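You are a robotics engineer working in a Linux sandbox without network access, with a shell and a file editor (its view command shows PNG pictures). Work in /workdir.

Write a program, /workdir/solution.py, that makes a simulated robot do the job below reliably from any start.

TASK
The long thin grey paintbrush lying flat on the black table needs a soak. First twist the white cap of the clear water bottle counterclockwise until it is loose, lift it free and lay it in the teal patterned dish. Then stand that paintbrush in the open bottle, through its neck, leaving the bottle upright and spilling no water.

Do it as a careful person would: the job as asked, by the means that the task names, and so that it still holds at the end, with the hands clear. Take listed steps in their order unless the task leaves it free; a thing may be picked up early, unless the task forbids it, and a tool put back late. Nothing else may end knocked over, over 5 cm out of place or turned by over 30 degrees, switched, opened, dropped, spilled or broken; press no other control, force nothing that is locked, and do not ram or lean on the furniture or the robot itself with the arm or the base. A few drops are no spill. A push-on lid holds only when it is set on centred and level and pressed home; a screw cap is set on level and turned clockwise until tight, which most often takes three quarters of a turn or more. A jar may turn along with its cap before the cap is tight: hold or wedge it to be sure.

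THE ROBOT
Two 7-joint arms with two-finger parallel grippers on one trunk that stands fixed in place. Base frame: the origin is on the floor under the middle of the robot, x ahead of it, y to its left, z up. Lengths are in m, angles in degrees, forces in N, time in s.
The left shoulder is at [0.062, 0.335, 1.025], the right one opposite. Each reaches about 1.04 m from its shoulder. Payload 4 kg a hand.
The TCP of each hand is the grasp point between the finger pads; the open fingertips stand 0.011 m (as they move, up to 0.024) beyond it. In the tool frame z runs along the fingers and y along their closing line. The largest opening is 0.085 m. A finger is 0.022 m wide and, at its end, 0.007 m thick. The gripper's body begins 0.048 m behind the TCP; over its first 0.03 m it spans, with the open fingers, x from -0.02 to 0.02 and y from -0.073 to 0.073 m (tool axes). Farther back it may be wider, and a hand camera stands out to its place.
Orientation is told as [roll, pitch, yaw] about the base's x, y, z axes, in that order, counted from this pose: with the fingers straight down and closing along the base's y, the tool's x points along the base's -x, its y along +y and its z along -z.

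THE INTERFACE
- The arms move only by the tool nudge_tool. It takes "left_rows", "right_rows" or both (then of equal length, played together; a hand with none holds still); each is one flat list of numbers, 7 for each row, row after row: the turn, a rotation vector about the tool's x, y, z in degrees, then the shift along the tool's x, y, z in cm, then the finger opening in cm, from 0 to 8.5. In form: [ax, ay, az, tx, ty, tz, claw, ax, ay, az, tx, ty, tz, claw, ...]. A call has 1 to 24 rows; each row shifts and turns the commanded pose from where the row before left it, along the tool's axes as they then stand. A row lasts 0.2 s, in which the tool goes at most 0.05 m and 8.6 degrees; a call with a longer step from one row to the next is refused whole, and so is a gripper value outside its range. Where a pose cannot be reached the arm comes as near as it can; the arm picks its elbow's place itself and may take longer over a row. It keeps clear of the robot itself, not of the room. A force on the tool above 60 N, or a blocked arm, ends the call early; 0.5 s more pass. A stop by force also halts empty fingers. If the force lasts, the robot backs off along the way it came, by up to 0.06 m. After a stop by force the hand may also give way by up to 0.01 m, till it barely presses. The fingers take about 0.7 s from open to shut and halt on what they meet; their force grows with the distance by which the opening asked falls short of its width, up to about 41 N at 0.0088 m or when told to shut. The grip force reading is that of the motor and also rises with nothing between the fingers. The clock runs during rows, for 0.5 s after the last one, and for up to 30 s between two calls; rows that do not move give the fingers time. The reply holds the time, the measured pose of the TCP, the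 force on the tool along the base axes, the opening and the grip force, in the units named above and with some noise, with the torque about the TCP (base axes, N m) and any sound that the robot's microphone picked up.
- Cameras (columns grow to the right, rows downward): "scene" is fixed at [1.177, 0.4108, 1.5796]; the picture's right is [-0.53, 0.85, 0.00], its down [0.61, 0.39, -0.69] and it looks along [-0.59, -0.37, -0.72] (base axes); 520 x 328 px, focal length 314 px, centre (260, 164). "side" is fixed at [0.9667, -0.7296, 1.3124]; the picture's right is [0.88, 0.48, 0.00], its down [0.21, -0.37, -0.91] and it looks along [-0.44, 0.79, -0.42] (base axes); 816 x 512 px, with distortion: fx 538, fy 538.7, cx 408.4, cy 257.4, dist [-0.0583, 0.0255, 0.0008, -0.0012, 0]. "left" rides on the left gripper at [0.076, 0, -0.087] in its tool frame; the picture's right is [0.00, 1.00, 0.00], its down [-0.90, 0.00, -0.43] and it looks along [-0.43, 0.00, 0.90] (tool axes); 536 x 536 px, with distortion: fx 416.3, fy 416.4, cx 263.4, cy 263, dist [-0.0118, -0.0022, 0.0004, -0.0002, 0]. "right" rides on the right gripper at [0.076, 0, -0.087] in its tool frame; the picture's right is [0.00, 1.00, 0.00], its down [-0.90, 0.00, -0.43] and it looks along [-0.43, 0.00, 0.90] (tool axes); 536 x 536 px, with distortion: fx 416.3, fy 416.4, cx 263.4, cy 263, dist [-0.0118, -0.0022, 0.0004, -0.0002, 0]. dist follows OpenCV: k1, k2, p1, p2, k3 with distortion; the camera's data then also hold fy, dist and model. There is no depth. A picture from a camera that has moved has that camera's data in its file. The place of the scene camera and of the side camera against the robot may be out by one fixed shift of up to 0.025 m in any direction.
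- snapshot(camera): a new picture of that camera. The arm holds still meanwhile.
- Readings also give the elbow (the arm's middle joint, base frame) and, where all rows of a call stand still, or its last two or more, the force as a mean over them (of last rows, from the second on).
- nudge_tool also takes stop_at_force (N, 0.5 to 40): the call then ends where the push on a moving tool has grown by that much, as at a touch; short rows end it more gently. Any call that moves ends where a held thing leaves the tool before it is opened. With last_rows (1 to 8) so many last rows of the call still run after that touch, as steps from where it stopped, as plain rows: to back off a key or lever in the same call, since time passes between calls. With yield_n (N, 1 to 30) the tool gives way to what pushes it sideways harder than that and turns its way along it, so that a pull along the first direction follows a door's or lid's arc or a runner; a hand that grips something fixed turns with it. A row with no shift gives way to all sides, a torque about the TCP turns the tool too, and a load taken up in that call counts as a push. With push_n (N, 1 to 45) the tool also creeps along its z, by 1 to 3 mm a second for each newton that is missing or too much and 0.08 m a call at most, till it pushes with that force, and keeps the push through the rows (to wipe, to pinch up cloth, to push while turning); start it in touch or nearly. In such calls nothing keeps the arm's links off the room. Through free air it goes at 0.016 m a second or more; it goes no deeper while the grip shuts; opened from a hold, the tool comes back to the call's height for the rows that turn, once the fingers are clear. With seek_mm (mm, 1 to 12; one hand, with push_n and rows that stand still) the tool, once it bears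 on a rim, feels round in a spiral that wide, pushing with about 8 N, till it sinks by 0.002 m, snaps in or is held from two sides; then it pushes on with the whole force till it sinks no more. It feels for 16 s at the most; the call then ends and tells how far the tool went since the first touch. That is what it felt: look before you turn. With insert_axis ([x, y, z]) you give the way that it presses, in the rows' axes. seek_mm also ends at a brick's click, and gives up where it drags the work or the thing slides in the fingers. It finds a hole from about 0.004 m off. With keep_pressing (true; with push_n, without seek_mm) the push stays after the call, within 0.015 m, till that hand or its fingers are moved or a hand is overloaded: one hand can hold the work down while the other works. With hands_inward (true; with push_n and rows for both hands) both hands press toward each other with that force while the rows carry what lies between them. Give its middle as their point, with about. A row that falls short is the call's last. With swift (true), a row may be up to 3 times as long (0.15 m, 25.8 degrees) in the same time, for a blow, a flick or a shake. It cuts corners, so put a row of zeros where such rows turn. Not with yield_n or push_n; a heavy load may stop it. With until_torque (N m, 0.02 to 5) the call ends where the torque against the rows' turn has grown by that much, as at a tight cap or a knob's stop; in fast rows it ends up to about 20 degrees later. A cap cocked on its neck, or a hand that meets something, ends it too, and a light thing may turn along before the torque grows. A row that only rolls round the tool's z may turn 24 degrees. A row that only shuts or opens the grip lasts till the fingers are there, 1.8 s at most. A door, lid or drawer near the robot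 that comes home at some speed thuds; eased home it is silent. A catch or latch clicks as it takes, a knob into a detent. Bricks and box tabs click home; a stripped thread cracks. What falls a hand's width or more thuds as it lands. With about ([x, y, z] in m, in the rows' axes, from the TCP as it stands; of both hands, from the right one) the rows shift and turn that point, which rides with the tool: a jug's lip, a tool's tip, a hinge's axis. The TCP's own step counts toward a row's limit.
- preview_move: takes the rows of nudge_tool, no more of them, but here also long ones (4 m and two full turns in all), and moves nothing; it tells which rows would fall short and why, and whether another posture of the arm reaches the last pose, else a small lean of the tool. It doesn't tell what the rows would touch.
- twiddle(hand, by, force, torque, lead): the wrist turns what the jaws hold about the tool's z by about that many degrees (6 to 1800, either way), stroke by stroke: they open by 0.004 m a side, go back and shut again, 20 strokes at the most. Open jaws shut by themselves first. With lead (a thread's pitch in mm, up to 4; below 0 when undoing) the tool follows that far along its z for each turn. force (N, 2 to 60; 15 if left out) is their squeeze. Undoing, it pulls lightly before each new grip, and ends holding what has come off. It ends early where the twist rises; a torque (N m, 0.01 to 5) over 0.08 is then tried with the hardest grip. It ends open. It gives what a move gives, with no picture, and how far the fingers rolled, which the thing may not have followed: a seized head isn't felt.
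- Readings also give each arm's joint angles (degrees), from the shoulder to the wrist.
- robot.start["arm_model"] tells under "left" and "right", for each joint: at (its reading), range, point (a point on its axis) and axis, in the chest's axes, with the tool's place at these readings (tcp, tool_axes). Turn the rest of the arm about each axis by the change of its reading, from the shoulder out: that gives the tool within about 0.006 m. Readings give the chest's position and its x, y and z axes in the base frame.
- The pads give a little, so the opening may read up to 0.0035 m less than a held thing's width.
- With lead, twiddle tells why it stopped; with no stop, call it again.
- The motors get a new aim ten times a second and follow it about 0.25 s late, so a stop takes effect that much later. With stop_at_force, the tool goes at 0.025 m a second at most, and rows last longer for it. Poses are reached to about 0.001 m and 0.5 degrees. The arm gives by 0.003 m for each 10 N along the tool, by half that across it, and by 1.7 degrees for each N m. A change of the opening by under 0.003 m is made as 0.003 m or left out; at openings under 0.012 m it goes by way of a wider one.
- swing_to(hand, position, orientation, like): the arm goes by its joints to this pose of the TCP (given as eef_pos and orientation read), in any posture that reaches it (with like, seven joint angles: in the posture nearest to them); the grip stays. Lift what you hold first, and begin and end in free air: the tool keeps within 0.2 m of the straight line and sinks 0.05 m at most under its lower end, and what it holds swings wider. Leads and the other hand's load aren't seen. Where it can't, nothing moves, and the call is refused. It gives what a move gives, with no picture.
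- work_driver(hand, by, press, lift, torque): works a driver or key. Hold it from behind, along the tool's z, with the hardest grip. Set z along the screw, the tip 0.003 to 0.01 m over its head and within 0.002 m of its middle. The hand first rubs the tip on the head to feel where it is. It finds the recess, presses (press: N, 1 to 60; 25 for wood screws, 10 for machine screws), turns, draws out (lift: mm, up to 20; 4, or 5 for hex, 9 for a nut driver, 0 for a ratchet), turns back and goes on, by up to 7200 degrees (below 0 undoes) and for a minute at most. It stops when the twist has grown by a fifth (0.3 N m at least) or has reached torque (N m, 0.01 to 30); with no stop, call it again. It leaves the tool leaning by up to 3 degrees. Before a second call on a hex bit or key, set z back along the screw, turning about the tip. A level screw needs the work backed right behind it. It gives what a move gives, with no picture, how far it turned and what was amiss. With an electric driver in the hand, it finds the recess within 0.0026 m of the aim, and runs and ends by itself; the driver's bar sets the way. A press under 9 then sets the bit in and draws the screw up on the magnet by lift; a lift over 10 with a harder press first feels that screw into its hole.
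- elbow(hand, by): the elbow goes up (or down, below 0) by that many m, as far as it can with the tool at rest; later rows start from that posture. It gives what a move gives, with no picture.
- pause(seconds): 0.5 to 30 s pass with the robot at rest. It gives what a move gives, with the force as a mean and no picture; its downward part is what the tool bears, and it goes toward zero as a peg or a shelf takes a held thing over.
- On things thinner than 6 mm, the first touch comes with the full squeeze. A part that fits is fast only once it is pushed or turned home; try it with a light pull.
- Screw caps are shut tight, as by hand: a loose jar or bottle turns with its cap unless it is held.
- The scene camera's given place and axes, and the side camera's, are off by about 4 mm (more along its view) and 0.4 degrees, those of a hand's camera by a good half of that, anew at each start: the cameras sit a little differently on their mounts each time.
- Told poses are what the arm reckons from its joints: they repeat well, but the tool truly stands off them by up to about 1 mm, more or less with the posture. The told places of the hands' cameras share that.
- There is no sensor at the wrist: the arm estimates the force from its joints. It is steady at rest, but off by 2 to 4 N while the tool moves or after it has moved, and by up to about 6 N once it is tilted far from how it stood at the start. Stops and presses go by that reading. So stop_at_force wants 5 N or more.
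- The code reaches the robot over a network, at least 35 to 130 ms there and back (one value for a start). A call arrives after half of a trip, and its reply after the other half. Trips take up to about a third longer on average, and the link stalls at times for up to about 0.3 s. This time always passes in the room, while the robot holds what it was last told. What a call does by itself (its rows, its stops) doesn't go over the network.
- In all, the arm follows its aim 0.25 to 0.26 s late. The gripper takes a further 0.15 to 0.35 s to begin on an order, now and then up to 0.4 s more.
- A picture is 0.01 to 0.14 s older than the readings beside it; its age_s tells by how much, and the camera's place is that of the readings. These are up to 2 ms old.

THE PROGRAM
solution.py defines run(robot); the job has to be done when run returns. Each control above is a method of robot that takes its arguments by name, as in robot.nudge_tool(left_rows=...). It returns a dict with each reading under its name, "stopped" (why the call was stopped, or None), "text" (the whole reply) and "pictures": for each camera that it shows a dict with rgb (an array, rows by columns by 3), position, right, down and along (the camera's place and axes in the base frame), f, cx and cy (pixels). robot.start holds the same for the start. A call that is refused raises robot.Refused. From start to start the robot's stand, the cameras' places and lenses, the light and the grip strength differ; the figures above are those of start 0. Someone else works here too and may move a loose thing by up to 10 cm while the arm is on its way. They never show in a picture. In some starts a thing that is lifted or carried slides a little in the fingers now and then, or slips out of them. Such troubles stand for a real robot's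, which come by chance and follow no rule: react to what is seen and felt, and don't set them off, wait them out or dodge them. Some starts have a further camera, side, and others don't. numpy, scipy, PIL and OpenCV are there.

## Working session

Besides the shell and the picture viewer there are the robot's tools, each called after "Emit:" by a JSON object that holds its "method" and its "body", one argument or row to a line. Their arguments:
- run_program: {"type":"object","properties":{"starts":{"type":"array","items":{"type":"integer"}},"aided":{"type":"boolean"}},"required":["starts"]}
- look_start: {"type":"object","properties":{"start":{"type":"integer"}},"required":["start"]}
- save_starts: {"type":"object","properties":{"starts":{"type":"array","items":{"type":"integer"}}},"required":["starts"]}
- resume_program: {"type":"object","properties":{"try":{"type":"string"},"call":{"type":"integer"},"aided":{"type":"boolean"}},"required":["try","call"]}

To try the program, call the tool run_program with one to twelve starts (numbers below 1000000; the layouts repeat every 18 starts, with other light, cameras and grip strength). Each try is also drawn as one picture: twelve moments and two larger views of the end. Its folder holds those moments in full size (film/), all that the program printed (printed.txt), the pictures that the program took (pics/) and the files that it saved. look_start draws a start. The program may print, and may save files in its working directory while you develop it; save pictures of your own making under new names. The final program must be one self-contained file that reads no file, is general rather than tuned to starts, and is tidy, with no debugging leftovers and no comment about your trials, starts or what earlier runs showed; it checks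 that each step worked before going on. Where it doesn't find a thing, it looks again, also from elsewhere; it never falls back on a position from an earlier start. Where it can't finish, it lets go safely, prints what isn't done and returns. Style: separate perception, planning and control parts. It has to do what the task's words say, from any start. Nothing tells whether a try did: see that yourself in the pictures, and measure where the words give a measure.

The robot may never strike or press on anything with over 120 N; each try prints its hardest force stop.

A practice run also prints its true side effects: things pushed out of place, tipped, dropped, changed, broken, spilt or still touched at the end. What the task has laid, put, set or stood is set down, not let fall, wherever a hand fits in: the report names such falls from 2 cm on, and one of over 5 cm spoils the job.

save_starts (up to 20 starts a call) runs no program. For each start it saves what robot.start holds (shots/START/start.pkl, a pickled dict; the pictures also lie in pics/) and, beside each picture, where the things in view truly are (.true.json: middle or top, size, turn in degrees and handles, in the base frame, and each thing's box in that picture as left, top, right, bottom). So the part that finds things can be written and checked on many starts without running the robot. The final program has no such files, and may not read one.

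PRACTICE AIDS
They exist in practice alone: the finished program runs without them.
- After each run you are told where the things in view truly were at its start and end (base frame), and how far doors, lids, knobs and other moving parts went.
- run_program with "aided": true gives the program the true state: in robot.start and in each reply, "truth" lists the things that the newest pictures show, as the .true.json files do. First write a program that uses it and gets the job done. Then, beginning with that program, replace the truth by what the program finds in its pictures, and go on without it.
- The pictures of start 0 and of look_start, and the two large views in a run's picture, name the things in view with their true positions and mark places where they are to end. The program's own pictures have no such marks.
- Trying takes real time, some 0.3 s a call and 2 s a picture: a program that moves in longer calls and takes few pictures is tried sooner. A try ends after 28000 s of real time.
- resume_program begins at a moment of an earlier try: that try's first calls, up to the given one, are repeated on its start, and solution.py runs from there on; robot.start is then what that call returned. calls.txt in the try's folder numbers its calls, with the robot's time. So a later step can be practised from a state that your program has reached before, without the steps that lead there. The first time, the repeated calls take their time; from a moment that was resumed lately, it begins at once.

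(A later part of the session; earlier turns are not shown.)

Emit:
{"method": "run_program", "body": {
  "starts": [3103,3106,3109,3110,3111,2001,2007,2009]
}}

```text
start 3103: the program ran to its end; ended at 500 s after 276 calls; force stops 0; side effects: none; picture: runs/037_start3103/film.png
truly, at the start (base frame, m): water bottle middle [0.77, -0.14, 0.832], turned -90.0 degrees; grey paintbrush middle [0.74, 0.32, 0.746], turned 0.0 degrees
truly, at the end (base frame, m): water bottle middle [0.771, -0.141, 0.832], turned -91.0 degrees; grey paintbrush middle [0.773, -0.141, 0.844], turned 116.0 degrees; bottle cap middle [0.758, -0.362, 0.764], turned -109.0 degrees; patterned dish middle [0.752, -0.364, 0.75], turned 166.0 degrees
  lies: end [0.643 0.321 0.745] tuft [0.833 0.32  0.745]
  lies: end [0.632 0.297 0.745] tuft [0.822 0.287 0.745]
  lies: end [0.632 0.297 0.745] tuft [0.822 0.288 0.745]
  grip lean -15 z 0.7712 planned 0.7632 width 0.0240 F [ 0.9  0.3 -0.7]
Trouble: the left hand has not got the brush.
  lies: end [0.634 0.297 0.745] tuft [0.823 0.286 0.745]
  tidy
  grip lean -0 z 0.7648 planned 0.7640 width 0.0117 F [-0.1 -1.3  4.8]
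  lies: end [0.642 0.322 0.745] tuft [0.832 0.32  0.745]
  grip lean 0 z 0.7647 planned 0.7640 width 0.0088 F [1.2 1.2 3.9]
DROP at 15 of 60 [0.704 0.317 0.817] [0.838 0.433 0.797]
Trouble: dropped on purpose.
  lies: end [0.692 0.303 0.745] tuft [0.833 0.431 0.745]
  grip lean 0 z 0.7647 planned 0.7640 width 0.0088 F [ 2.4 -2.1  3.3]
DROP at 20 of 56 [0.764 0.343 0.937] [0.793 0.46  0.806]
Trouble: dropped on purpose.
  lies: end [0.786 0.23  0.745] tuft [0.799 0.42  0.745]
  grip lean 10 z 0.7660 planned 0.7636 width 0.0092 F [-0.2  0.5  5.2]
DROP at 25 of 48 [0.798 0.292 0.996] [0.798 0.293 0.818]
Trouble: dropped on purpose.
  lies: end [0.798 0.119 0.781] tuft [0.799 0.305 0.744]
  lies: end [0.798 0.12  0.783] tuft [0.799 0.306 0.744]
  grip lean 10 z 0.7953 planned 0.7989 width 0.0092 F [0.8 0.9 3.2]
Trouble: a move was refused (it found no way there; nothing moved).
Done: the cap lies in the dish and the brush stands in the bottle.

start 3106: the program ran to its end; ended at 1133 s after 673 calls; force stops 0; side effects: brush long on the floor; picture: runs/037_start3106/film.png
truly, at the start (base frame, m): water bottle middle [0.77, -0.14, 0.832], turned -90.0 degrees; grey paintbrush middle [0.74, 0.32, 0.746], turned 0.0 degrees; bottle cap middle [0.77, -0.142, 0.934], turned -90.0 degrees
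truly, at the end (base frame, m): water bottle middle [0.771, -0.141, 0.832], turned -90.0 degrees; grey paintbrush middle [0.611, 0.44, 0.006], turned 31.0 degrees; bottle cap middle [0.754, -0.36, 0.764], turned -109.0 degrees; patterned dish middle [0.752, -0.364, 0.75], turned 166.0 degrees
truly, parts that move: phone cover turns from 0 (shut) to 175 (open) degrees: -0 at the start, -0 to -0 on the way, -0 at the end
  lies: end [0.64  0.32  0.747] tuft [0.83  0.32  0.747]
  lies: end [0.644 0.346 0.747] tuft [0.834 0.356 0.747]
  grip lean -15 z 0.7711 planned 0.7649 width 0.0239 F [-2.6 -1.2  2.6]
Trouble: the left hand has not got the brush.
  lies: end [0.644 0.35  0.747] tuft [0.834 0.36  0.747]
  tidy
  grip lean -0 z 0.7643 planned 0.7657 width 0.0115 F [-1.6 -1.   5. ]
  lies: end [0.64  0.322 0.747] tuft [0.83  0.32  0.747]
  grip lean -0 z 0.7643 planned 0.7657 width 0.0088 F [-2.4 -0.1  2.1]
DROP at 35 of 60 [0.798 0.321 0.988] [0.799 0.321 0.81 ]
Trouble: dropped on purpose.
Trouble: the brush is not to be found.
Trouble: the brush is not to be found.
Trouble: the brush is not to be found.
Trouble: the brush is not to be found.
Trouble: the brush is not to be found.
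Trouble: the brush is not to be found.
Trouble: the brush is not to be found.
Trouble: the brush is not to be found.
Trouble: the brush is not to be found.
Trouble: the brush is not to be found.
Trouble: the brush is not to be found.
Trouble: the brush is not to be found.
Trouble: the brush is not to be found.
Not done: stand the brush in the bottle.

start 3109: the program ran to its end; ended at 639 s after 318 calls; force stops 0; side effects: none; picture: runs/037_start3109/film.png
truly, at the start (base frame, m): water bottle middle [0.77, -0.14, 0.832], turned -90.0 degrees; grey paintbrush middle [0.74, 0.32, 0.746], turned 0.0 degrees
truly, at the end (base frame, m): water bottle middle [0.769, -0.143, 0.832], turned -91.0 degrees; grey paintbrush middle [0.771, -0.144, 0.844], turned 168.0 degrees; bottle cap middle [0.752, -0.367, 0.764], turned -122.0 degrees; patterned dish middle [0.752, -0.364, 0.75], turned 166.0 degrees
  lies: end [0.639 0.322 0.745] tuft [0.829 0.321 0.745]
  grip lean 10 z 0.7658 planned 0.7639 width 0.0088 F [0.5 2.2 3.6]
Trouble: what the left hand held has slipped out.
  lies: end [0.834 0.133 0.745] tuft [0.814 0.322 0.745]
  lies: end [0.834 0.133 0.745] tuft [0.814 0.322 0.745]
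  grip lean 10 z 0.7894 planned 0.7657 width 0.0244 F [1.  0.7 0.8]
Trouble: the left hand has not got the brush.
  lies: end [0.834 0.133 0.745] tuft [0.814 0.321 0.745]
  tidy
  grip lean 10 z 0.7670 planned 0.7648 width 0.0115 F [-1.1  1.3  4.1]
  lies: end [0.636 0.322 0.745] tuft [0.826 0.321 0.745]
  grip lean -0 z 0.7648 planned 0.7642 width 0.0088 F [-0.1  0.9  2. ]
Trouble: what the left hand held has slipped out.
  lies: end [0.63  0.325 0.745] tuft [0.82  0.324 0.745]
  grip lean 0 z 0.7644 planned 0.7642 width 0.0088 F [0.3 1.4 2.5]
DROP at 43 of 60 [0.788 0.174 1.032] [0.788 0.174 0.854]
Trouble: dropped on purpose.
  lies: end [0.887 0.029 0.775] tuft [0.809 0.203 0.778]
  grip lean 10 z 0.7894 planned 0.7947 width 0.0084 F [0.  1.4 4.9]
Trouble: the left hand cannot bring the brush to the bottle.
  lies: end [0.886 0.029 0.776] tuft [0.809 0.203 0.78 ]
  tidy
  grip lean -0 z 0.7970 planned 0.7991 width 0.0120 F [1.1 2.4 6.4]
  lies: end [0.837 0.32  0.745] tuft [0.647 0.321 0.745]
  lies: end [0.837 0.32  0.745] tuft [0.647 0.322 0.745]
  grip lean -0 z 0.7670 planned 0.7661 width 0.0084 F [1.8 0.5 4.4]
Done: the cap lies in the dish and the brush stands in the bottle.

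start 3110: the program ran to its end; ended at 551 s after 281 calls; force stops 0; side effects: none; picture: runs/037_start3110/film.png
truly, at the start (base frame, m): water bottle middle [0.72, -0.14, 0.832], turned -90.0 degrees; grey paintbrush middle [0.69, 0.32, 0.746], turned 0.0 degrees; bottle cap middle [0.72, -0.142, 0.934], turned -90.0 degrees
truly, at the end (base frame, m): water bottle middle [0.721, -0.141, 0.832], turned -91.0 degrees; grey paintbrush middle [0.721, -0.144, 0.844], turned -29.0 degrees; bottle cap middle [0.699, -0.366, 0.764], turned -119.0 degrees; patterned dish middle [0.702, -0.364, 0.75], turned 166.0 degrees
  lies: end [0.591 0.321 0.744] tuft [0.781 0.321 0.744]
  grip lean -15 z 0.7656 planned 0.7624 width 0.0243 F [0.4 1.7 3.1]
Trouble: the left hand has not got the brush.
  lies: end [0.595 0.357 0.744] tuft [0.784 0.364 0.744]
  lies: end [0.595 0.354 0.744] tuft [0.785 0.363 0.744]
  grip lean -0 z 0.7643 planned 0.7632 width 0.0089 F [-1.5 -0.5  4.8]
DROP at 37 of 61 [0.746 0.303 1.   ] [0.745 0.304 0.822]
Trouble: dropped on purpose.
  lies: end [0.781 0.131 0.744] tuft [0.688 0.297 0.744]
  grip lean 5 z 0.7943 planned 0.7641 width 0.0235 F [ 0.  -0.4  0.7]
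Trouble: the left hand has not got the brush.
  lies: end [0.781 0.131 0.744] tuft [0.688 0.297 0.744]
  tidy
  grip lean 5 z 0.7650 planned 0.7631 width 0.0116 F [-1.8  0.7  5.6]
  lies: end [0.594 0.322 0.744] tuft [0.784 0.324 0.744]
  grip lean -0 z 0.7643 planned 0.7632 width 0.0089 F [-0.8  1.8  5.4]
Trouble: what the left hand held has slipped out.
  lies: end [0.589 0.323 0.744] tuft [0.779 0.331 0.744]
  grip lean -0 z 0.7644 planned 0.7632 width 0.0089 F [1.3 2.7 5.5]
Trouble: what the left hand held has slipped out.
  lies: end [0.582 0.321 0.744] tuft [0.772 0.333 0.744]
  grip lean -0 z 0.7642 planned 0.7632 width 0.0089 F [-0.5 -0.2  5.1]
Done: the cap lies in the dish and the brush stands in the bottle.

start 3111: the program ran to its end; ended at 746 s after 381 calls; force stops 0; side effects: none; picture: runs/037_start3111/film.png
truly, at the start (base frame, m): water bottle middle [0.77, -0.14, 0.832], turned -90.0 degrees; grey paintbrush middle [0.74, 0.32, 0.746], turned 0.0 degrees; bottle cap middle [0.77, -0.142, 0.934], turned -90.0 degrees
truly, at the end (base frame, m): water bottle middle [0.77, -0.142, 0.832], turned -91.0 degrees; grey paintbrush middle [0.773, -0.144, 0.844], turned 122.0 degrees; bottle cap middle [0.754, -0.367, 0.764], turned -109.0 degrees; patterned dish middle [0.752, -0.364, 0.75], turned 166.0 degrees
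  lies: end [0.642 0.32  0.744] tuft [0.832 0.319 0.744]
  grip lean 15 z 0.7711 planned 0.7619 width 0.0000 F [-1.1 -0.1 -0.3]
Trouble: the left hand's move ended early (stopped in row 1 (left hand): the held thing left the tool; the commanded pose is now the measured one).
  lies: end [0.643 0.317 0.744] tuft [0.833 0.314 0.744]
  lies: end [0.643 0.316 0.744] tuft [0.833 0.314 0.744]
  grip lean 0 z 0.7647 planned 0.7627 width 0.0088 F [-2.3 -1.3  4.9]
DROP at 31 of 60 [0.781 0.314 0.974] [0.805 0.368 0.806]
Trouble: dropped on purpose.
  lies: end [0.853 0.165 0.744] tuft [0.74  0.318 0.744]
  grip lean 5 z 0.7674 planned 0.7645 width 0.0083 F [-1.3 -1.1  4.1]
Trouble: the left hand cannot bring the brush to the bottle.
  lies: end [0.85  0.163 0.744] tuft [0.741 0.319 0.744]
  tidy
  grip lean 5 z 0.7664 planned 0.7635 width 0.0116 F [-1.8  0.   4. ]
  lies: end [0.642 0.321 0.744] tuft [0.832 0.319 0.744]
  lies: end [0.642 0.321 0.744] tuft [0.832 0.319 0.744]
  grip lean 0 z 0.7648 planned 0.7627 width 0.0088 F [-1.3 -0.1  4.4]
DROP at 46 of 60 [0.789 0.119 1.049] [0.788 0.118 0.871]
Trouble: dropped on purpose.
  lies: end [ 0.855 -0.113  0.747] tuft [0.817 0.071 0.773]
  tidy
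  grip lean 5 z 0.7838 planned 0.7899 width 0.0100 F [ 0.  -0.4 -1.4]
  lies: end [0.833 0.318 0.744] tuft [0.643 0.32  0.744]
  grip lean -0 z 0.7666 planned 0.7646 width 0.0088 F [ 1.  -0.7  2. ]
Trouble: the left hand cannot bring the brush to the bottle.
  lies: end [0.833 0.317 0.744] tuft [0.643 0.32  0.744]
  tidy
  grip lean 0 z 0.7657 planned 0.7636 width 0.0112 F [-0.4 -2.   3.3]
  lies: end [0.644 0.321 0.744] tuft [0.834 0.317 0.744]
  lies: end [0.644 0.32  0.744] tuft [0.834 0.316 0.744]
  grip lean 0 z 0.7646 planned 0.7627 width 0.0088 F [ 0.1 -0.4  3.7]
DROP at 17 of 60 [0.714 0.316 0.833] [0.835 0.442 0.798]
Trouble: dropped on purpose.
  lies: end [0.724 0.283 0.744] tuft [0.841 0.433 0.744]
  grip lean 0 z 0.7645 planned 0.7627 width 0.0088 F [-0.1  0.1  4.6]
Done: the cap lies in the dish and the brush stands in the bottle.

start 2001: the program ran to its end; ended at 365 s after 195 calls; force stops 0; side effects: none; picture: runs/037_start2001/film.png
truly, at the start (base frame, m): water bottle middle [0.77, -0.09, 0.832], turned -90.0 degrees; grey paintbrush middle [0.74, 0.37, 0.746], turned 0.0 degrees; bottle cap middle [0.77, -0.092, 0.934], turned -90.0 degrees
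truly, at the end (base frame, m): water bottle middle [0.771, -0.09, 0.832], turned -89.0 degrees; grey paintbrush middle [0.771, -0.087, 0.844], turned -104.0 degrees; bottle cap middle [0.752, -0.318, 0.764], turned -110.0 degrees; patterned dish middle [0.752, -0.314, 0.75], turned 166.0 degrees
  lies: end [0.644 0.372 0.744] tuft [0.834 0.371 0.744]
  grip lean -10 z 0.7659 planned 0.7626 width 0.0093 F [-0.3 -1.2  6.4]
Trouble: what the left hand held has slipped out.
  lies: end [0.64  0.375 0.744] tuft [0.83  0.377 0.744]
  grip lean -0 z 0.7648 planned 0.7630 width 0.0087 F [1.  1.1 5.8]
DROP at 30 of 60 [0.777 0.376 0.967] [0.805 0.444 0.806]
Trouble: dropped on purpose.
  lies: end [0.72  0.219 0.744] tuft [0.803 0.39  0.744]
  grip lean 0 z 0.7648 planned 0.7630 width 0.0087 F [-0.5  3.5  3.6]
DROP at 12 of 48 [0.753 0.252 0.877] [0.778 0.411 0.802]
Trouble: dropped on purpose.
  lies: end [0.736 0.222 0.744] tuft [0.748 0.412 0.744]
  grip lean 5 z 0.7653 planned 0.7629 width 0.0087 F [-3.2  1.8  5.9]
Done: the cap lies in the dish and the brush stands in the bottle.

start 2007: the program ran to its end; ended at 784 s after 387 calls; force stops 0; side effects: none; picture: runs/037_start2007/film.png
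truly, at the start (base frame, m): water bottle middle [0.77, -0.09, 0.832], turned -90.0 degrees; grey paintbrush middle [0.74, 0.37, 0.746], turned 0.0 degrees
truly, at the end (base frame, m): water bottle middle [0.771, -0.091, 0.832], turned -89.0 degrees; grey paintbrush middle [0.773, -0.091, 0.844], turned -144.0 degrees; bottle cap middle [0.752, -0.319, 0.764], turned -113.0 degrees; patterned dish middle [0.753, -0.314, 0.75], turned 166.0 degrees
  lies: end [0.641 0.37  0.743] tuft [0.831 0.37  0.743]
  grip lean 15 z 0.7702 planned 0.7613 width 0.0241 F [ 1.3 -1.5  0.5]
Trouble: the left hand has not got the brush.
  lies: end [0.643 0.37  0.743] tuft [0.833 0.372 0.743]
  tidy
  grip lean -0 z 0.7649 planned 0.7621 width 0.0116 F [ 0.6 -0.7  4.2]
  lies: end [0.641 0.371 0.743] tuft [0.831 0.37  0.743]
  grip lean 0 z 0.7646 planned 0.7621 width 0.0089 F [-0.5 -1.7  3.7]
DROP at 35 of 60 [0.799 0.372 0.983] [0.798 0.372 0.805]
Trouble: dropped on purpose.
  lies: end [0.894 0.199 0.743] tuft [0.763 0.337 0.743]
  grip lean -0 z 0.7878 planned 0.7641 width 0.0241 F [ 0.4 -0.8 -0.2]
Trouble: the left hand has not got the brush.
  lies: end [0.894 0.199 0.743] tuft [0.763 0.337 0.743]
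  tidy
  grip lean 10 z 0.7676 planned 0.7635 width 0.0096 F [-2.7 -0.3  5.5]
  lies: end [0.64  0.37  0.743] tuft [0.83  0.369 0.743]
  grip lean 0 z 0.7648 planned 0.7621 width 0.0089 F [-0.2 -0.4  5.6]
DROP at 33 of 60 [0.79  0.367 0.98 ] [0.802 0.396 0.805]
Trouble: dropped on purpose.
  lies: end [0.737 0.194 0.743] tuft [0.804 0.372 0.743]
  grip lean 5 z 0.7654 planned 0.7620 width 0.0089 F [-1.6  0.5  3.8]
DROP at 25 of 46 [0.8   0.287 0.984] [0.8   0.288 0.806]
Trouble: dropped on purpose.
  lies: end [0.948 0.177 0.743] tuft [0.799 0.295 0.743]
  lies: end [0.948 0.177 0.743] tuft [0.799 0.295 0.743]
  grip lean 5 z 0.7665 planned 0.7633 width 0.0089 F [-0.1 -1.7  2.6]
Trouble: the left hand cannot bring the brush to the bottle.
  lies: end [0.947 0.178 0.743] tuft [0.8   0.298 0.743]
  tidy
  grip lean 0 z 0.7970 planned 0.7639 width 0.0241 F [ 2.  -0.6  2.6]
Trouble: the left hand has not got the brush.
  lies: end [0.948 0.178 0.743] tuft [0.8   0.298 0.743]
  tidy
  grip lean -0 z 0.7666 planned 0.7641 width 0.0112 F [ 0.  -1.7  5.5]
  lies: end [0.842 0.371 0.743] tuft [0.652 0.37  0.743]
  grip lean -0 z 0.7665 planned 0.7639 width 0.0089 F [ 0.3 -0.7  3.6]
Done: the cap lies in the dish and the brush stands in the bottle.

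start 2009: the program ran to its end; ended at 444 s after 233 calls; force stops 0; side effects: none; picture: runs/037_start2009/film.png
truly, at the start (base frame, m): water bottle middle [0.72, -0.14, 0.832], turned -90.0 degrees; grey paintbrush middle [0.69, 0.32, 0.746], turned 0.0 degrees; bottle cap middle [0.72, -0.142, 0.934], turned -90.0 degrees
truly, at the end (base frame, m): water bottle middle [0.722, -0.14, 0.832], turned -91.0 degrees; grey paintbrush middle [0.723, -0.143, 0.844], turned 120.0 degrees; bottle cap middle [0.702, -0.363, 0.764], turned -113.0 degrees; patterned dish middle [0.702, -0.364, 0.75], turned 166.0 degrees
  lies: end [0.591 0.322 0.745] tuft [0.781 0.321 0.745]
  lies: end [0.597 0.347 0.745] tuft [0.787 0.356 0.745]
  grip lean -10 z 0.7656 planned 0.7634 width 0.0092 F [-1.4 -2.1  2.3]
DROP at 36 of 62 [0.75  0.352 0.984] [0.75  0.352 0.806]
Trouble: dropped on purpose.
  lies: end [0.785 0.176 0.745] tuft [0.711 0.35  0.745]
  lies: end [0.785 0.176 0.745] tuft [0.71  0.351 0.745]
  grip lean 5 z 0.7661 planned 0.7646 width 0.0087 F [-0.7  0.5  2.4]
DROP at 19 of 45 [0.757 0.25  0.974] [0.734 0.302 0.806]
Trouble: dropped on purpose.
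  lies: end [0.843 0.123 0.78 ] tuft [0.745 0.282 0.743]
  grip lean 5 z 0.7979 planned 0.7954 width 0.0092 F [-3.7  0.9  3.5]
DROP at 33 of 39 [ 0.73  -0.029  1.13 ] [ 0.729 -0.029  0.952]
Trouble: dropped on purpose.
  lies: end [0.62  0.157 0.745] tuft [ 0.718 -0.006  0.745]
  lies: end [0.62  0.157 0.745] tuft [ 0.717 -0.006  0.745]
  grip lean -0 z 0.7645 planned 0.7638 width 0.0087 F [-2.7 -1.6  4. ]
Done: the cap lies in the dish and the brush stands in the bottle.
```

```bash
cat /tmp/t17.out
```

```text
Counter({('locate_brush', 'ok'): 268, ('measure_brush', 'ok'): 232, ('search', 'ok'): 138, ('locate_brush', 'hidde'): 16, ('search', 'hidde'): 16, ('P', 'ok'): 12, ('P', 'none'): 6, ('P', 'hidde'): 6, ('search', 'WRONG'): 3, ('locate_brush', 'WRONG'): 2, ('search', 'none'): 2})
('019_start27', 35, 'locate_brush', 'WRONG [0.755 0.318 0.745] 4')
('019_start36', 48, 'locate_brush', 'WRONG [0.749 0.085 0.745] 4')
('032_start86', 21, 'search', 'WRONG [0.763 0.445 0.745] 4')
('032_start86', 24, 'search', 'none')
('033_start48', 33, 'search', 'none')
('033_start48', 36, 'search', 'WRONG [0.652 0.369 0.745] 83')
('034_start2003', 62, 'search', 'WRONG [0.699 0.032 0.745] 4')
('035_start3109', 131, 'P', 'none')
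('035_start3109', 157, 'P', 'none')
('035_start3109', 189, 'P', 'none')
('035_start3109', 192, 'P', 'none')
('035_start3109', 217, 'P', 'none')
('035_start3109', 265, 'P', 'none')
```

```bash
cd /workdir/dev; grep -n "15, -15" -r src; wc -l src/*; cat build.sh
```

```text
src/c_plan.py:280:    choices = product(arms, stations, (1, -1), range(-38, 50, 10), (0, 5, -5, 10, -10, 15, -15))
  132 src/a_head.py
  394 src/b_see.py
  317 src/c_plan.py
  132 src/d_act.py
  458 src/e_job.py
 1433 total
#!/bin/bash
# build.sh [harness files...]  -> /workdir/solution.py
cd /workdir/dev; cat src/a_head.py src/b_see.py src/c_plan.py src/d_act.py src/e_job.py "$@" > ../solution.py
```

```bash
cd /workdir/dev; cat src/a_head.py src/c_plan.py
```

```text
"""Unscrew a water bottle's cap, lay it in the dish and stand a paintbrush in the bottle.

The parts, in order: shapes and geometry, perception (hand cameras only), planning, control, and the job itself.
Lengths are in m and angles in degrees; places are in the base frame unless a name says otherwise.
"""
from collections import namedtuple
from itertools import combinations, product

import cv2
import numpy as np
from scipy.optimize import least_squares
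from scipy.spatial.transform import Rotation

# ----------------------------------------------------------------------------------------------------------------------
# Shapes and geometry
# ----------------------------------------------------------------------------------------------------------------------

CAP_RADIUS = 0.0141                 # of its flat top
CAP_HEIGHT = 0.039
CAPPED_HEIGHT = 0.213               # the bottle with its cap on
BOTTLE_HEIGHT = 0.185
BOTTLE_RADIUS = 0.0375
BODY_HEIGHT = 0.135                 # where the bottle begins to narrow
NECK_RADIUS = 0.018
WAIST_HEIGHT = 0.080
RING_HEIGHT = 0.170                 # the pale ring round the neck
RING_RADIUS = 0.0156
DISH_SIZE = (0.205, 0.100)
DISH_FLOOR = 0.005
BRUSH_LENGTH = 0.200
BRUSH_RADIUS = 0.0055
TUFT = 0.010                        # from the brush's tip to the middle of its bristles

OPEN = 0.085
CAMERA_PLACE = np.array([0.076, 0.0, -0.087])       # in the tool frame
CAMERA_SIGHT = np.array([-0.43, 0.0, 0.903])
PAD_HALF_WIDTH = 0.013
PAD_FACE = (0.0052, -0.0300, 0.0045)                # a pad's pale edge, hand open: thickness, first and last z

FINGER_HALF_WIDTH = 0.011
SHOULDER = np.array([0.062, 0.335, 1.025])          # the left one
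SHOULDER_TO_WRIST, WRIST_TO_TCP = 0.725, 0.31

UP = np.array([0.0, 0.0, 1.0])
FINGERS_DOWN = np.diag([-1.0, 1.0, -1.0])

Pose = namedtuple("Pose", "place axes")
Dish = namedtuple("Dish", "middle along")
# The bristles' middle, and the way from there up the handle.
Brush = namedtuple("Brush", "tuft along")
# In the tool frame: the point at which the brush is gripped, and the way and the length from there to its tip.
Hold = namedtuple("Hold", "point hang length")
# A way to take the brush. It is turned upright over the spot, and the fingers then point along the heading.
Grasp = namedtuple("Grasp", "arm pose hold heading spot")


class Trouble(Exception):
    """A step of the job cannot be finished."""


def norm(v):
    return float(np.linalg.norm(v))


def unit(v):
    return v / np.linalg.norm(v, axis=-1, keepdims=True)


def level(v):
    return np.array([v[0], v[1], 0.0])


def at_height(point, z):
    return np.array([point[0], point[1], z])


def heading_of(v):
    return float(np.degrees(np.arctan2(v[1], v[0])))


def towards(heading):
    a = np.radians(heading)
    return np.stack([np.cos(a), np.sin(a), np.zeros_like(a)], axis=-1)


def turn(axis, degrees):
    return cv2.Rodrigues(np.radians(degrees) * np.asarray(axis, float))[0]


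def turn_between(axes_a, axes_b):
    """The rotation vector, in degrees about the first frame's axes, that leads to the second frame."""
    return np.degrees(Rotation.from_matrix(axes_a.T @ axes_b).as_rotvec())


def angle_between(u, v):
    return float(np.degrees(np.arccos(np.clip(unit(u) @ unit(v), -1, 1))))


def tool_axes(heading, tilt):
    """Fingers lifted by `tilt` from straight down towards `heading`, closing level, the camera on top."""
    t = np.radians(tilt)
    x = np.cos(t) * towards(heading) + np.sin(t) * UP
    z = np.sin(t) * towards(heading) - np.cos(t) * UP
    return np.column_stack([x, np.cross(z, x), z])


def shifted(pose, shift):
    return Pose(pose.place + shift, pose.axes)


def fingertip(opening):
    """How far the fingertips stand beyond the TCP."""
    return 0.024 - 0.013 * (opening / OPEN) ** 2.5


def along_brush(brush, from_tip):
    return brush.tuft + brush.along * (from_tip - TUFT)


def held_brush(pose, hold):
    """Where a held brush's gripped point and tuft are."""
    grip = pose.place + pose.axes @ hold.point
    return grip, grip + pose.axes @ hold.hang * (hold.length - TUFT)


def inside_dish(dish, points):
    """How far the points lie within the dish's outline, seen from above; below zero outside it."""
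    offsets = points - dish.middle
    return np.minimum(DISH_SIZE[0] / 2 - np.abs(offsets @ dish.along),
                      DISH_SIZE[1] / 2 - np.abs(offsets @ np.cross(UP, dish.along)))


# ----------------------------------------------------------------------------------------------------------------------
# Planning
# ----------------------------------------------------------------------------------------------------------------------

Pace = namedtuple("Pace", "step turn")              # the most that one row goes
LONGEST_ROW = Pace(0.045, 8.0)
BRISK, STEADY, SLOW, CREEP = Pace(0.04, 7.0), Pace(0.02, 5.0), Pace(0.01, 3.0), Pace(0.003, 2.0)

TRAVEL_HEIGHT = CAPPED_HEIGHT + 0.035               # of the TCP over the table, clear of all that stands there
CARRY_HEIGHT = 0.060                                # of the brush over the table, clear of the flat things there
HOVER = 0.048                                       # over a grip of the brush: the fingertips still clear those things
CAP_GRIP_DEPTH = 0.012                              # of the TCP under the cap's top
CAP_OPENING, BRUSH_OPENING = 0.055, 0.024
THREAD_PITCH = 0.004


class Arm:
    """One arm's kinematics."""

    def __init__(self, name, readings):
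        model = readings["arm_model"][name]
        chest, axes = np.array(readings["chest position"]), np.array(readings["chest axes"]).T
        self.name, self.side = name, 1 if name == "left" else -1
        self.shoulder = SHOULDER * [1, self.side, 1]
        self.model_joints = np.array(model["at"])
        self.model_tool = Pose(chest + axes @ model["tcp"], axes @ np.array(model["tool_axes"]).T)
        self.hinges = list(zip(unit(np.array(model["axis"])) @ axes.T, chest + np.array(model["point"]) @ axes.T))
        self.lowest, self.highest = (np.array(model["range"]) + [5, -5]).T
        self.lowest[3] = 20

    def bearing(self, point):
        return heading_of(point - self.shoulder)

    def _to_wrist(self, pose):
        return pose.place - WRIST_TO_TCP * pose.axes[:, 2] - self.shoulder

    def could_work_at(self, point):
        return norm(level(point - self.shoulder)) < 0.93

    def near_enough(self, pose):
        return norm(self._to_wrist(pose)) < SHOULDER_TO_WRIST

    def _relaxed(self, pose):
        """Roughly the posture for a pose with the elbow up and no twist in the arm."""
        wrist = self._to_wrist(pose)
        elbow = 2 * np.degrees(np.arccos(norm(wrist) / SHOULDER_TO_WRIST))
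        upper_arm = angle_between(wrist, UP) - 0.4 * elbow
        return np.array([heading_of(wrist), upper_arm, 0, elbow, 0,
                         angle_between(pose.axes[:, 2], UP) - upper_arm - elbow, 0])

    def _tool(self, joints):
        """The tool's pose at these joint angles, and how it moves with each of them."""
        turned, moved, hinges = np.eye(3), np.zeros(3), []
        for (axis, point), angle in zip(self.hinges, joints - self.model_joints):
            hinges.append((turned @ axis, turned @ point + moved))
            step = turn(axis, angle)
            turned, moved = turned @ step, moved + turned @ (point - step @ point)
        pose = Pose(turned @ self.model_tool.place + moved, turned @ self.model_tool.axes)
        axes, points = np.array(hinges).swapaxes(0, 1)
        return pose, np.vstack([np.cross(axes, pose.place - points).T, 0.3 * axes.T])

    def posture(self, pose, near=None):
        """Joint angles for a pose, near the given ones or else near a relaxed posture; None if it is out of reach."""
        if not self.near_enough(pose):
            return None
        joints = np.clip(self._relaxed(pose) if near is None else near, self.lowest, self.highest)
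        for _ in range(40):
            now, jacobian = self._tool(joints)
            miss = np.r_[pose.place - now.place, 0.3 * now.axes @ np.radians(turn_between(now.axes, pose.axes))]
            if norm(miss) < 0.0005:
                return joints
            step = np.degrees(jacobian.T @ np.linalg.solve(jacobian @ jacobian.T + 1e-4 * np.eye(6), miss))
            joints = np.clip(joints + step * min(1, 15 / np.abs(step).max()), self.lowest, self.highest)
        return None

    def reaches(self, *poses):
        return all(self.posture(pose) is not None for pose in poses)

    def follow(self, poses, joints):
        """The joint angles after going through the poses; None if the arm cannot keep to them."""
        for pose in poses[2:-1:3] + poses[-1:]:
            joints = self.posture(pose, joints)
            if joints is None:
                break
        return joints


def path(start, goal, pace, long_way=False):
    """Poses along a straight line, the fingers swinging the short way while the hand rolls about them."""
    swing = angle_between(start.axes[:, 2], goal.axes[:, 2])
    hinge = unit(np.cross(start.axes[:, 2], goal.axes[:, 2])) if swing > 0.001 else UP
    roll = turn_between(turn(hinge, swing) @ start.axes, goal.axes)[2]
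    if long_way:
        roll -= np.copysign(360, roll)
    count = int(max(norm(goal.place - start.place) / pace.step, np.hypot(swing, roll) / pace.turn)) + 1
    return [Pose(start.place + t * (goal.place - start.place), turn(hinge, t * swing) @ start.axes @ turn(UP, t * roll))
            for t in np.arange(1, count + 1) / count]


def in_rows(start, poses):
    """The poses, with more put between them wherever the step would be too long for one row."""
    return [pose for a, b in zip([start] + poses, poses) for pose in path(a, b, LONGEST_ROW)]


def route(arm, joints, start, goal, pace, adjust=lambda pose: pose):
    """A path that rolls the way the wrist allows, with the joint angles at its end: None if neither way does."""
    ways = [in_rows(start, [adjust(pose) for pose in path(start, goal, pace, long_way)]) for long_way in (False, True)]
    for poses in ways if angle_between(start.axes[:, 1], goal.axes[:, 1]) > 30 else ways[:1]:
        end = arm.follow(poses, joints)
        if end is not None:
            return poses, end
    return ways[0], None


def backed(pose, z):
    """The pose drawn back along its fingers, which point downward, till it is at height z."""
    return shifted(pose, pose.axes[:, 2] * (z - pose.place[2]) / pose.axes[2, 2])


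def rest_pose(arm):
    return Pose(arm.shoulder + [0.55, 0.02 * arm.side, 0.13], tool_axes(0, 30))


def lookouts(arm):
    """High poses from which the hand's camera covers, between them, its side and the middle of the work top."""
    for ahead, aside, tilt in ((0.66, 0.2, 30), (0.66, 0.0, 30), (0.62, 0.45, 30), (0.76, 0.3, 45), (0.76, 0.05, 45)):
        place = np.array([ahead, arm.side * aside, arm.shoulder[2] + 0.13])
        yield Pose(place, tool_axes(arm.bearing(place), tilt))


def camera_over(target, height, heading, tilt, above_centre=0):
    """The pose whose camera is `height` over the target and shows it that many degrees above the picture's centre."""
    axes = tool_axes(heading, tilt)
    sight = axes @ turn([0, 1, 0], above_centre) @ CAMERA_SIGHT
    return Pose(target + sight * height / sight[2] - axes @ CAMERA_PLACE, axes)


def first_reachable(arm, poses, purpose):
    for pose in poses:
        if arm.reaches(pose):
            return pose
    raise Trouble(f"the {arm.name} hand cannot reach far enough to {purpose}")


def viewpoint(arm, target, height, above_centre=0):
    poses = (camera_over(target, height, arm.bearing(target), tilt, above_centre) for tilt in (28, 36, 44, 52, 60))
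    return first_reachable(arm, poses, "look")


def side_views(arm, ring):
    """Poses that show the neck and what hangs over it; all but the first leave room for the other hand to come down."""
    poses = (camera_over(ring + 0.04 * UP, 0.126, arm.bearing(ring) - arm.side * aside, 80)
             for aside in (5, 55, 40, 68, 30))
    return [pose for pose in poses if arm.reaches(pose)]


def clear_of_bottle(pose, opening, foot):
    """Whether the hand, as a row of balls, stays off the bottle at this pose and on its way there along the fingers."""
    half = opening / 2
    body = [(0, 0, -0.1, 0.045), (0, 0, -0.15, 0.05), (0, 0, -0.2, 0.055), (0.076, 0, -0.095, 0.032)]
    finger = [(half + 0.001, 0.012, 0.013), (half + 0.008, -0.02, 0.019), (half / 2 + 0.028, -0.055, 0.024)]
    balls = np.array(body + [(0, side * y, z, radius) for side in (-1, 1) for y, z, radius in finger])
    middles = pose.place + (balls[:, :3] - np.arange(0, 0.2, 0.02)[:, None, None] * UP) @ pose.axes.T - foot
    undersides = middles[..., 2] - 0.7 * balls[:, 3]
    outline = np.interp(undersides, [BODY_HEIGHT, RING_HEIGHT, BOTTLE_HEIGHT + 0.01, BOTTLE_HEIGHT + 0.02],
                        [BOTTLE_RADIUS, NECK_RADIUS, NECK_RADIUS, -0.1])
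    return bool(np.all(np.linalg.norm(middles[..., :2], axis=-1) > outline + balls[:, 3] + 0.004))


def bottle_approach(arm, foot):
    """A level hand's way to the bottle's waist: high up, waiting, near and round it."""
    for aside in (5, 15, 25, 35):
        heading = arm.bearing(foot) - arm.side * aside
        grip = Pose(foot + WAIST_HEIGHT * UP, tool_axes(heading, 88))
        waiting, near = shifted(grip, 0.05 * UP - 0.16 * grip.axes[:, 2]), shifted(grip, -0.08 * grip.axes[:, 2])
        high = Pose(waiting.place + 0.19 * UP, tool_axes(heading, 68))
        if arm.reaches(high, waiting, grip, *path(high, waiting, BRISK)):
            return high, waiting, near, grip
    raise Trouble("the bottle is out of reach")


def cap_stroke(arm, top):
    """Poses that turn the cap counterclockwise about its own axis and rise with its thread."""
    for tilt, span in ((32, 100), (38, 100), (44, 100), (44, 70), (52, 70), (52, 50)):
        poses = [Pose(top + (THREAD_PITCH * angle / 360 - CAP_GRIP_DEPTH) * UP,
                      tool_axes(arm.bearing(top) - span / 2 + angle, tilt)) for angle in np.linspace(0, span, 17)]
        if arm.reaches(shifted(poses[0], 0.06 * UP), shifted(poses[-1], 0.06 * UP)):
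            return poses
    raise Trouble("the cap is out of reach")


def cap_laying(arm, spot, foot, tilt):
    """The pose at which the cap, held as it came off, stands on the spot."""
    place = spot + (CAP_HEIGHT - CAP_GRIP_DEPTH) * UP
    poses = (Pose(place, tool_axes(arm.bearing(spot) + aside, tilt + more))
             for more in (0, 10, 20) for aside in (10, -15, 35, -40))
    return first_reachable(arm, (pose for pose in poses if clear_of_bottle(pose, CAP_OPENING, foot)), "lay the cap")


def cap_grasp(arm, middle, heading, table, foot, dish):
    """A pose round a loose cap: square to it if can be, with the fingers clear of the dish's rim."""
    def awkwardness(pose):
        askew = (heading_of(pose.axes[:, 1]) - heading + 45) % 90 - 45
        fingers = middle + np.outer([-1, 1], pose.axes[:, 1]) * (CAP_OPENING / 2 + 0.003)
        on_rim = np.maximum(0.014 - np.abs(inside_dish(dish, fingers) - 0.003), 0).sum()
        return abs(askew) + 5000 * on_rim + angle_between(pose.axes[:, 2], -UP)

    choices = (tool_axes(arm.bearing(middle) + aside, tilt) for tilt in (15, 25, 35, 45) for aside in range(-60, 61, 8))
    poses = (Pose(at_height(middle, table + 0.019) - 0.014 * axes[:, 2], axes) for axes in choices)
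    usable = (pose for pose in sorted(poses, key=awkwardness) if clear_of_bottle(pose, CAP_OPENING, foot))
    return first_reachable(arm, usable, "pick up the cap")


def hanging_pose(hold, heading, tip):
    """The pose at which the held brush hangs straight down with its tip at `tip`, the fingers along `heading`."""
    forward = unit(UP - hold.hang * hold.hang[2])
    in_tool = np.array([hold.hang, forward, np.cross(hold.hang, forward)])
    axes = np.column_stack([-UP, towards(heading), np.cross(-UP, towards(heading))]) @ in_tool
    return Pose(tip - axes @ (hold.point + hold.hang * hold.length), axes)


def standing_pose(hold, heading, foot):
    """As deep as the brush can be put into the bottle: to the bottom, or till the fingers are just over the mouth."""
    pose = hanging_pose(hold, heading, foot + 0.002 * UP)
    corners = np.array([(x, 0, z) for x in (-FINGER_HALF_WIDTH, FINGER_HALF_WIDTH) for z in (-0.006, fingertip(0))])
    underside = pose.place[2] + (corners @ pose.axes[2]).min()
    return shifted(pose, max(0, foot[2] + BOTTLE_HEIGHT + 0.002 - underside) * UP)


def kept_clear(hold, foot):
    """A rule for poses that raises them till the held brush clears what lies on the table and, near it, the bottle."""
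    in_tool = hold.point + np.outer(hold.length - np.linspace(0, BRUSH_LENGTH, 5), hold.hang)

    def raised(pose):
        brush = pose.place + in_tool @ pose.axes.T - foot
        lowest = np.interp(np.linalg.norm(brush[:, :2], axis=1), [0.12, 0.27], [BOTTLE_HEIGHT + 0.02, CARRY_HEIGHT])
        return shifted(pose, max(0, np.max(lowest - brush[:, 2])) * UP)

    return raised


def brush_carry(grasp, foot, joints):
    """The way from the table to over the neck, or None if the arm cannot keep to it. The brush stays low, where a fall
    does least harm, while it is turned upright over the grasp's spot."""
    raised = kept_clear(grasp.hold, foot)
    poses = path(grasp.pose, backed(grasp.pose, raised(grasp.pose).place[2]), Pace(0.015, 3.0))
    upright = hanging_pose(grasp.hold, grasp.heading, grasp.spot)
    over = hanging_pose(grasp.hold, grasp.heading, foot + (BOTTLE_HEIGHT + 0.025) * UP)
    for goal in (Pose(at_height(upright.place, poses[-1].place[2]), upright.axes), over):
        leg, joints = route(grasp.arm, joints, poses[-1], goal, STEADY, raised)
        if joints is None:
            return None
        poses += leg
    return poses if grasp.arm.posture(standing_pose(grasp.hold, grasp.heading, foot), joints) is not None else None


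def brush_grip(brush, from_end, flip, pitch, lean):
    """The fingertips round the handle, pitched towards the tuft and leaning about the brush, and the hold they get."""
    across = unit(np.cross(UP, brush.along))
    down = np.cross(across, brush.along)
    square = np.column_stack([-flip * brush.along, np.cross(down, -flip * brush.along), down])
    axes = turn(brush.along, lean) @ turn(across, pitch) @ square
    tuftward, downward = -brush.along @ axes, down @ axes
    x = 0.8 * FINGER_HALF_WIDTH * np.clip(downward[0] / 0.5, -1, 1)
    lowest = FINGER_HALF_WIDTH * abs(downward[0]) + fingertip(0) * downward[2]
    point = np.array([x, 0, (lowest - BRUSH_RADIUS - x * downward[0]) / downward[2]])
    length = BRUSH_LENGTH - from_end
    return Pose(along_brush(brush, length) - axes @ point, axes), Hold(point, tuftward, length)


def brush_grips(arms, brush, stations, foot, failed):
    """The grips that an arm can reach from its rest, the plainest first, each with that arm and its joint angles."""
    def awkwardness(choice):
        arm, from_end, flip, pitch, lean = choice
        far = norm(level(along_brush(brush, BRUSH_LENGTH - from_end) - arm.shoulder))
        return abs(pitch - 2) / 12 + (lean / 6) ** 2 + 25 * abs(from_end - stations[0]) - flip / 4 + 3 * far

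    stations = [from_end for from_end in stations
                if all(norm(along_brush(brush, BRUSH_LENGTH - from_end) - place) > 0.015 for place in failed)]
    choices = product(arms, stations, (1, -1), range(-38, 50, 10), (0, 5, -5, 10, -10, 15, -15))
    for arm, *grip in sorted(choices, key=awkwardness):
        pose, rest = brush_grip(brush, *grip)[0], rest_pose(arm)
        if arm.near_enough(pose) and clear_of_bottle(pose, BRUSH_OPENING, foot):
            joints = route(arm, arm.posture(rest), rest, backed(pose, foot[2] + TRAVEL_HEIGHT), BRISK)[1]
            joints = None if joints is None else arm.posture(pose, joints)
            if joints is not None:
                yield grip, arm, joints


def brush_grasp(arms, brush, foot, failed):
    """A grasp of the handle's end from which an arm can go on to stand the brush in the bottle, or None."""
    middle = along_brush(brush, BRUSH_LENGTH / 2)
    well_in = np.array([foot[0] + 0.03, *middle[1:]])       # farther from the table's front edge than the bottle
    for grip, arm, joints in brush_grips(arms, brush, [0.012], foot, failed):
        for spot, aside in product((well_in, middle, (middle + foot) / 2), (24, 5, 40)):
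            grasp = Grasp(arm, *brush_grip(brush, *grip), arm.bearing(foot) - arm.side * aside, spot)
            if brush_carry(grasp, foot, joints) is not None:
                return grasp
    return None


def brush_transfer(arms, brush, home, foot, failed):
    """How to take a brush that lies awkwardly to where `home` lies, turned there if need be, so that it can be grasped:
    the arm, its hold and its poses at both places."""
    grips = list(brush_grips(arms, brush, [0.09, 0.06, 0.12, 0.035, 0.15, 0.165], foot, failed))
    for angle in (0, 180, 45, -45, 135, -135, 90, -90):
        along = turn(UP, angle) @ home.along
        target = Brush(home.tuft + (home.along - along) * (BRUSH_LENGTH / 2 - TUFT), along)
        for grip, arm, joints in grips if brush_grasp(arms, target, foot, []) else []:
            (start, hold), (goal, _) = brush_grip(brush, *grip), brush_grip(target, *grip)
            raised = kept_clear(hold, foot)
            joints = route(arm, joints, raised(start), goal, STEADY, raised)[1] if arm.near_enough(goal) else None
            if joints is not None and arm.posture(goal, joints) is not None:
                return arm, hold, start, goal
    raise Trouble("no hand can get at the brush")
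```

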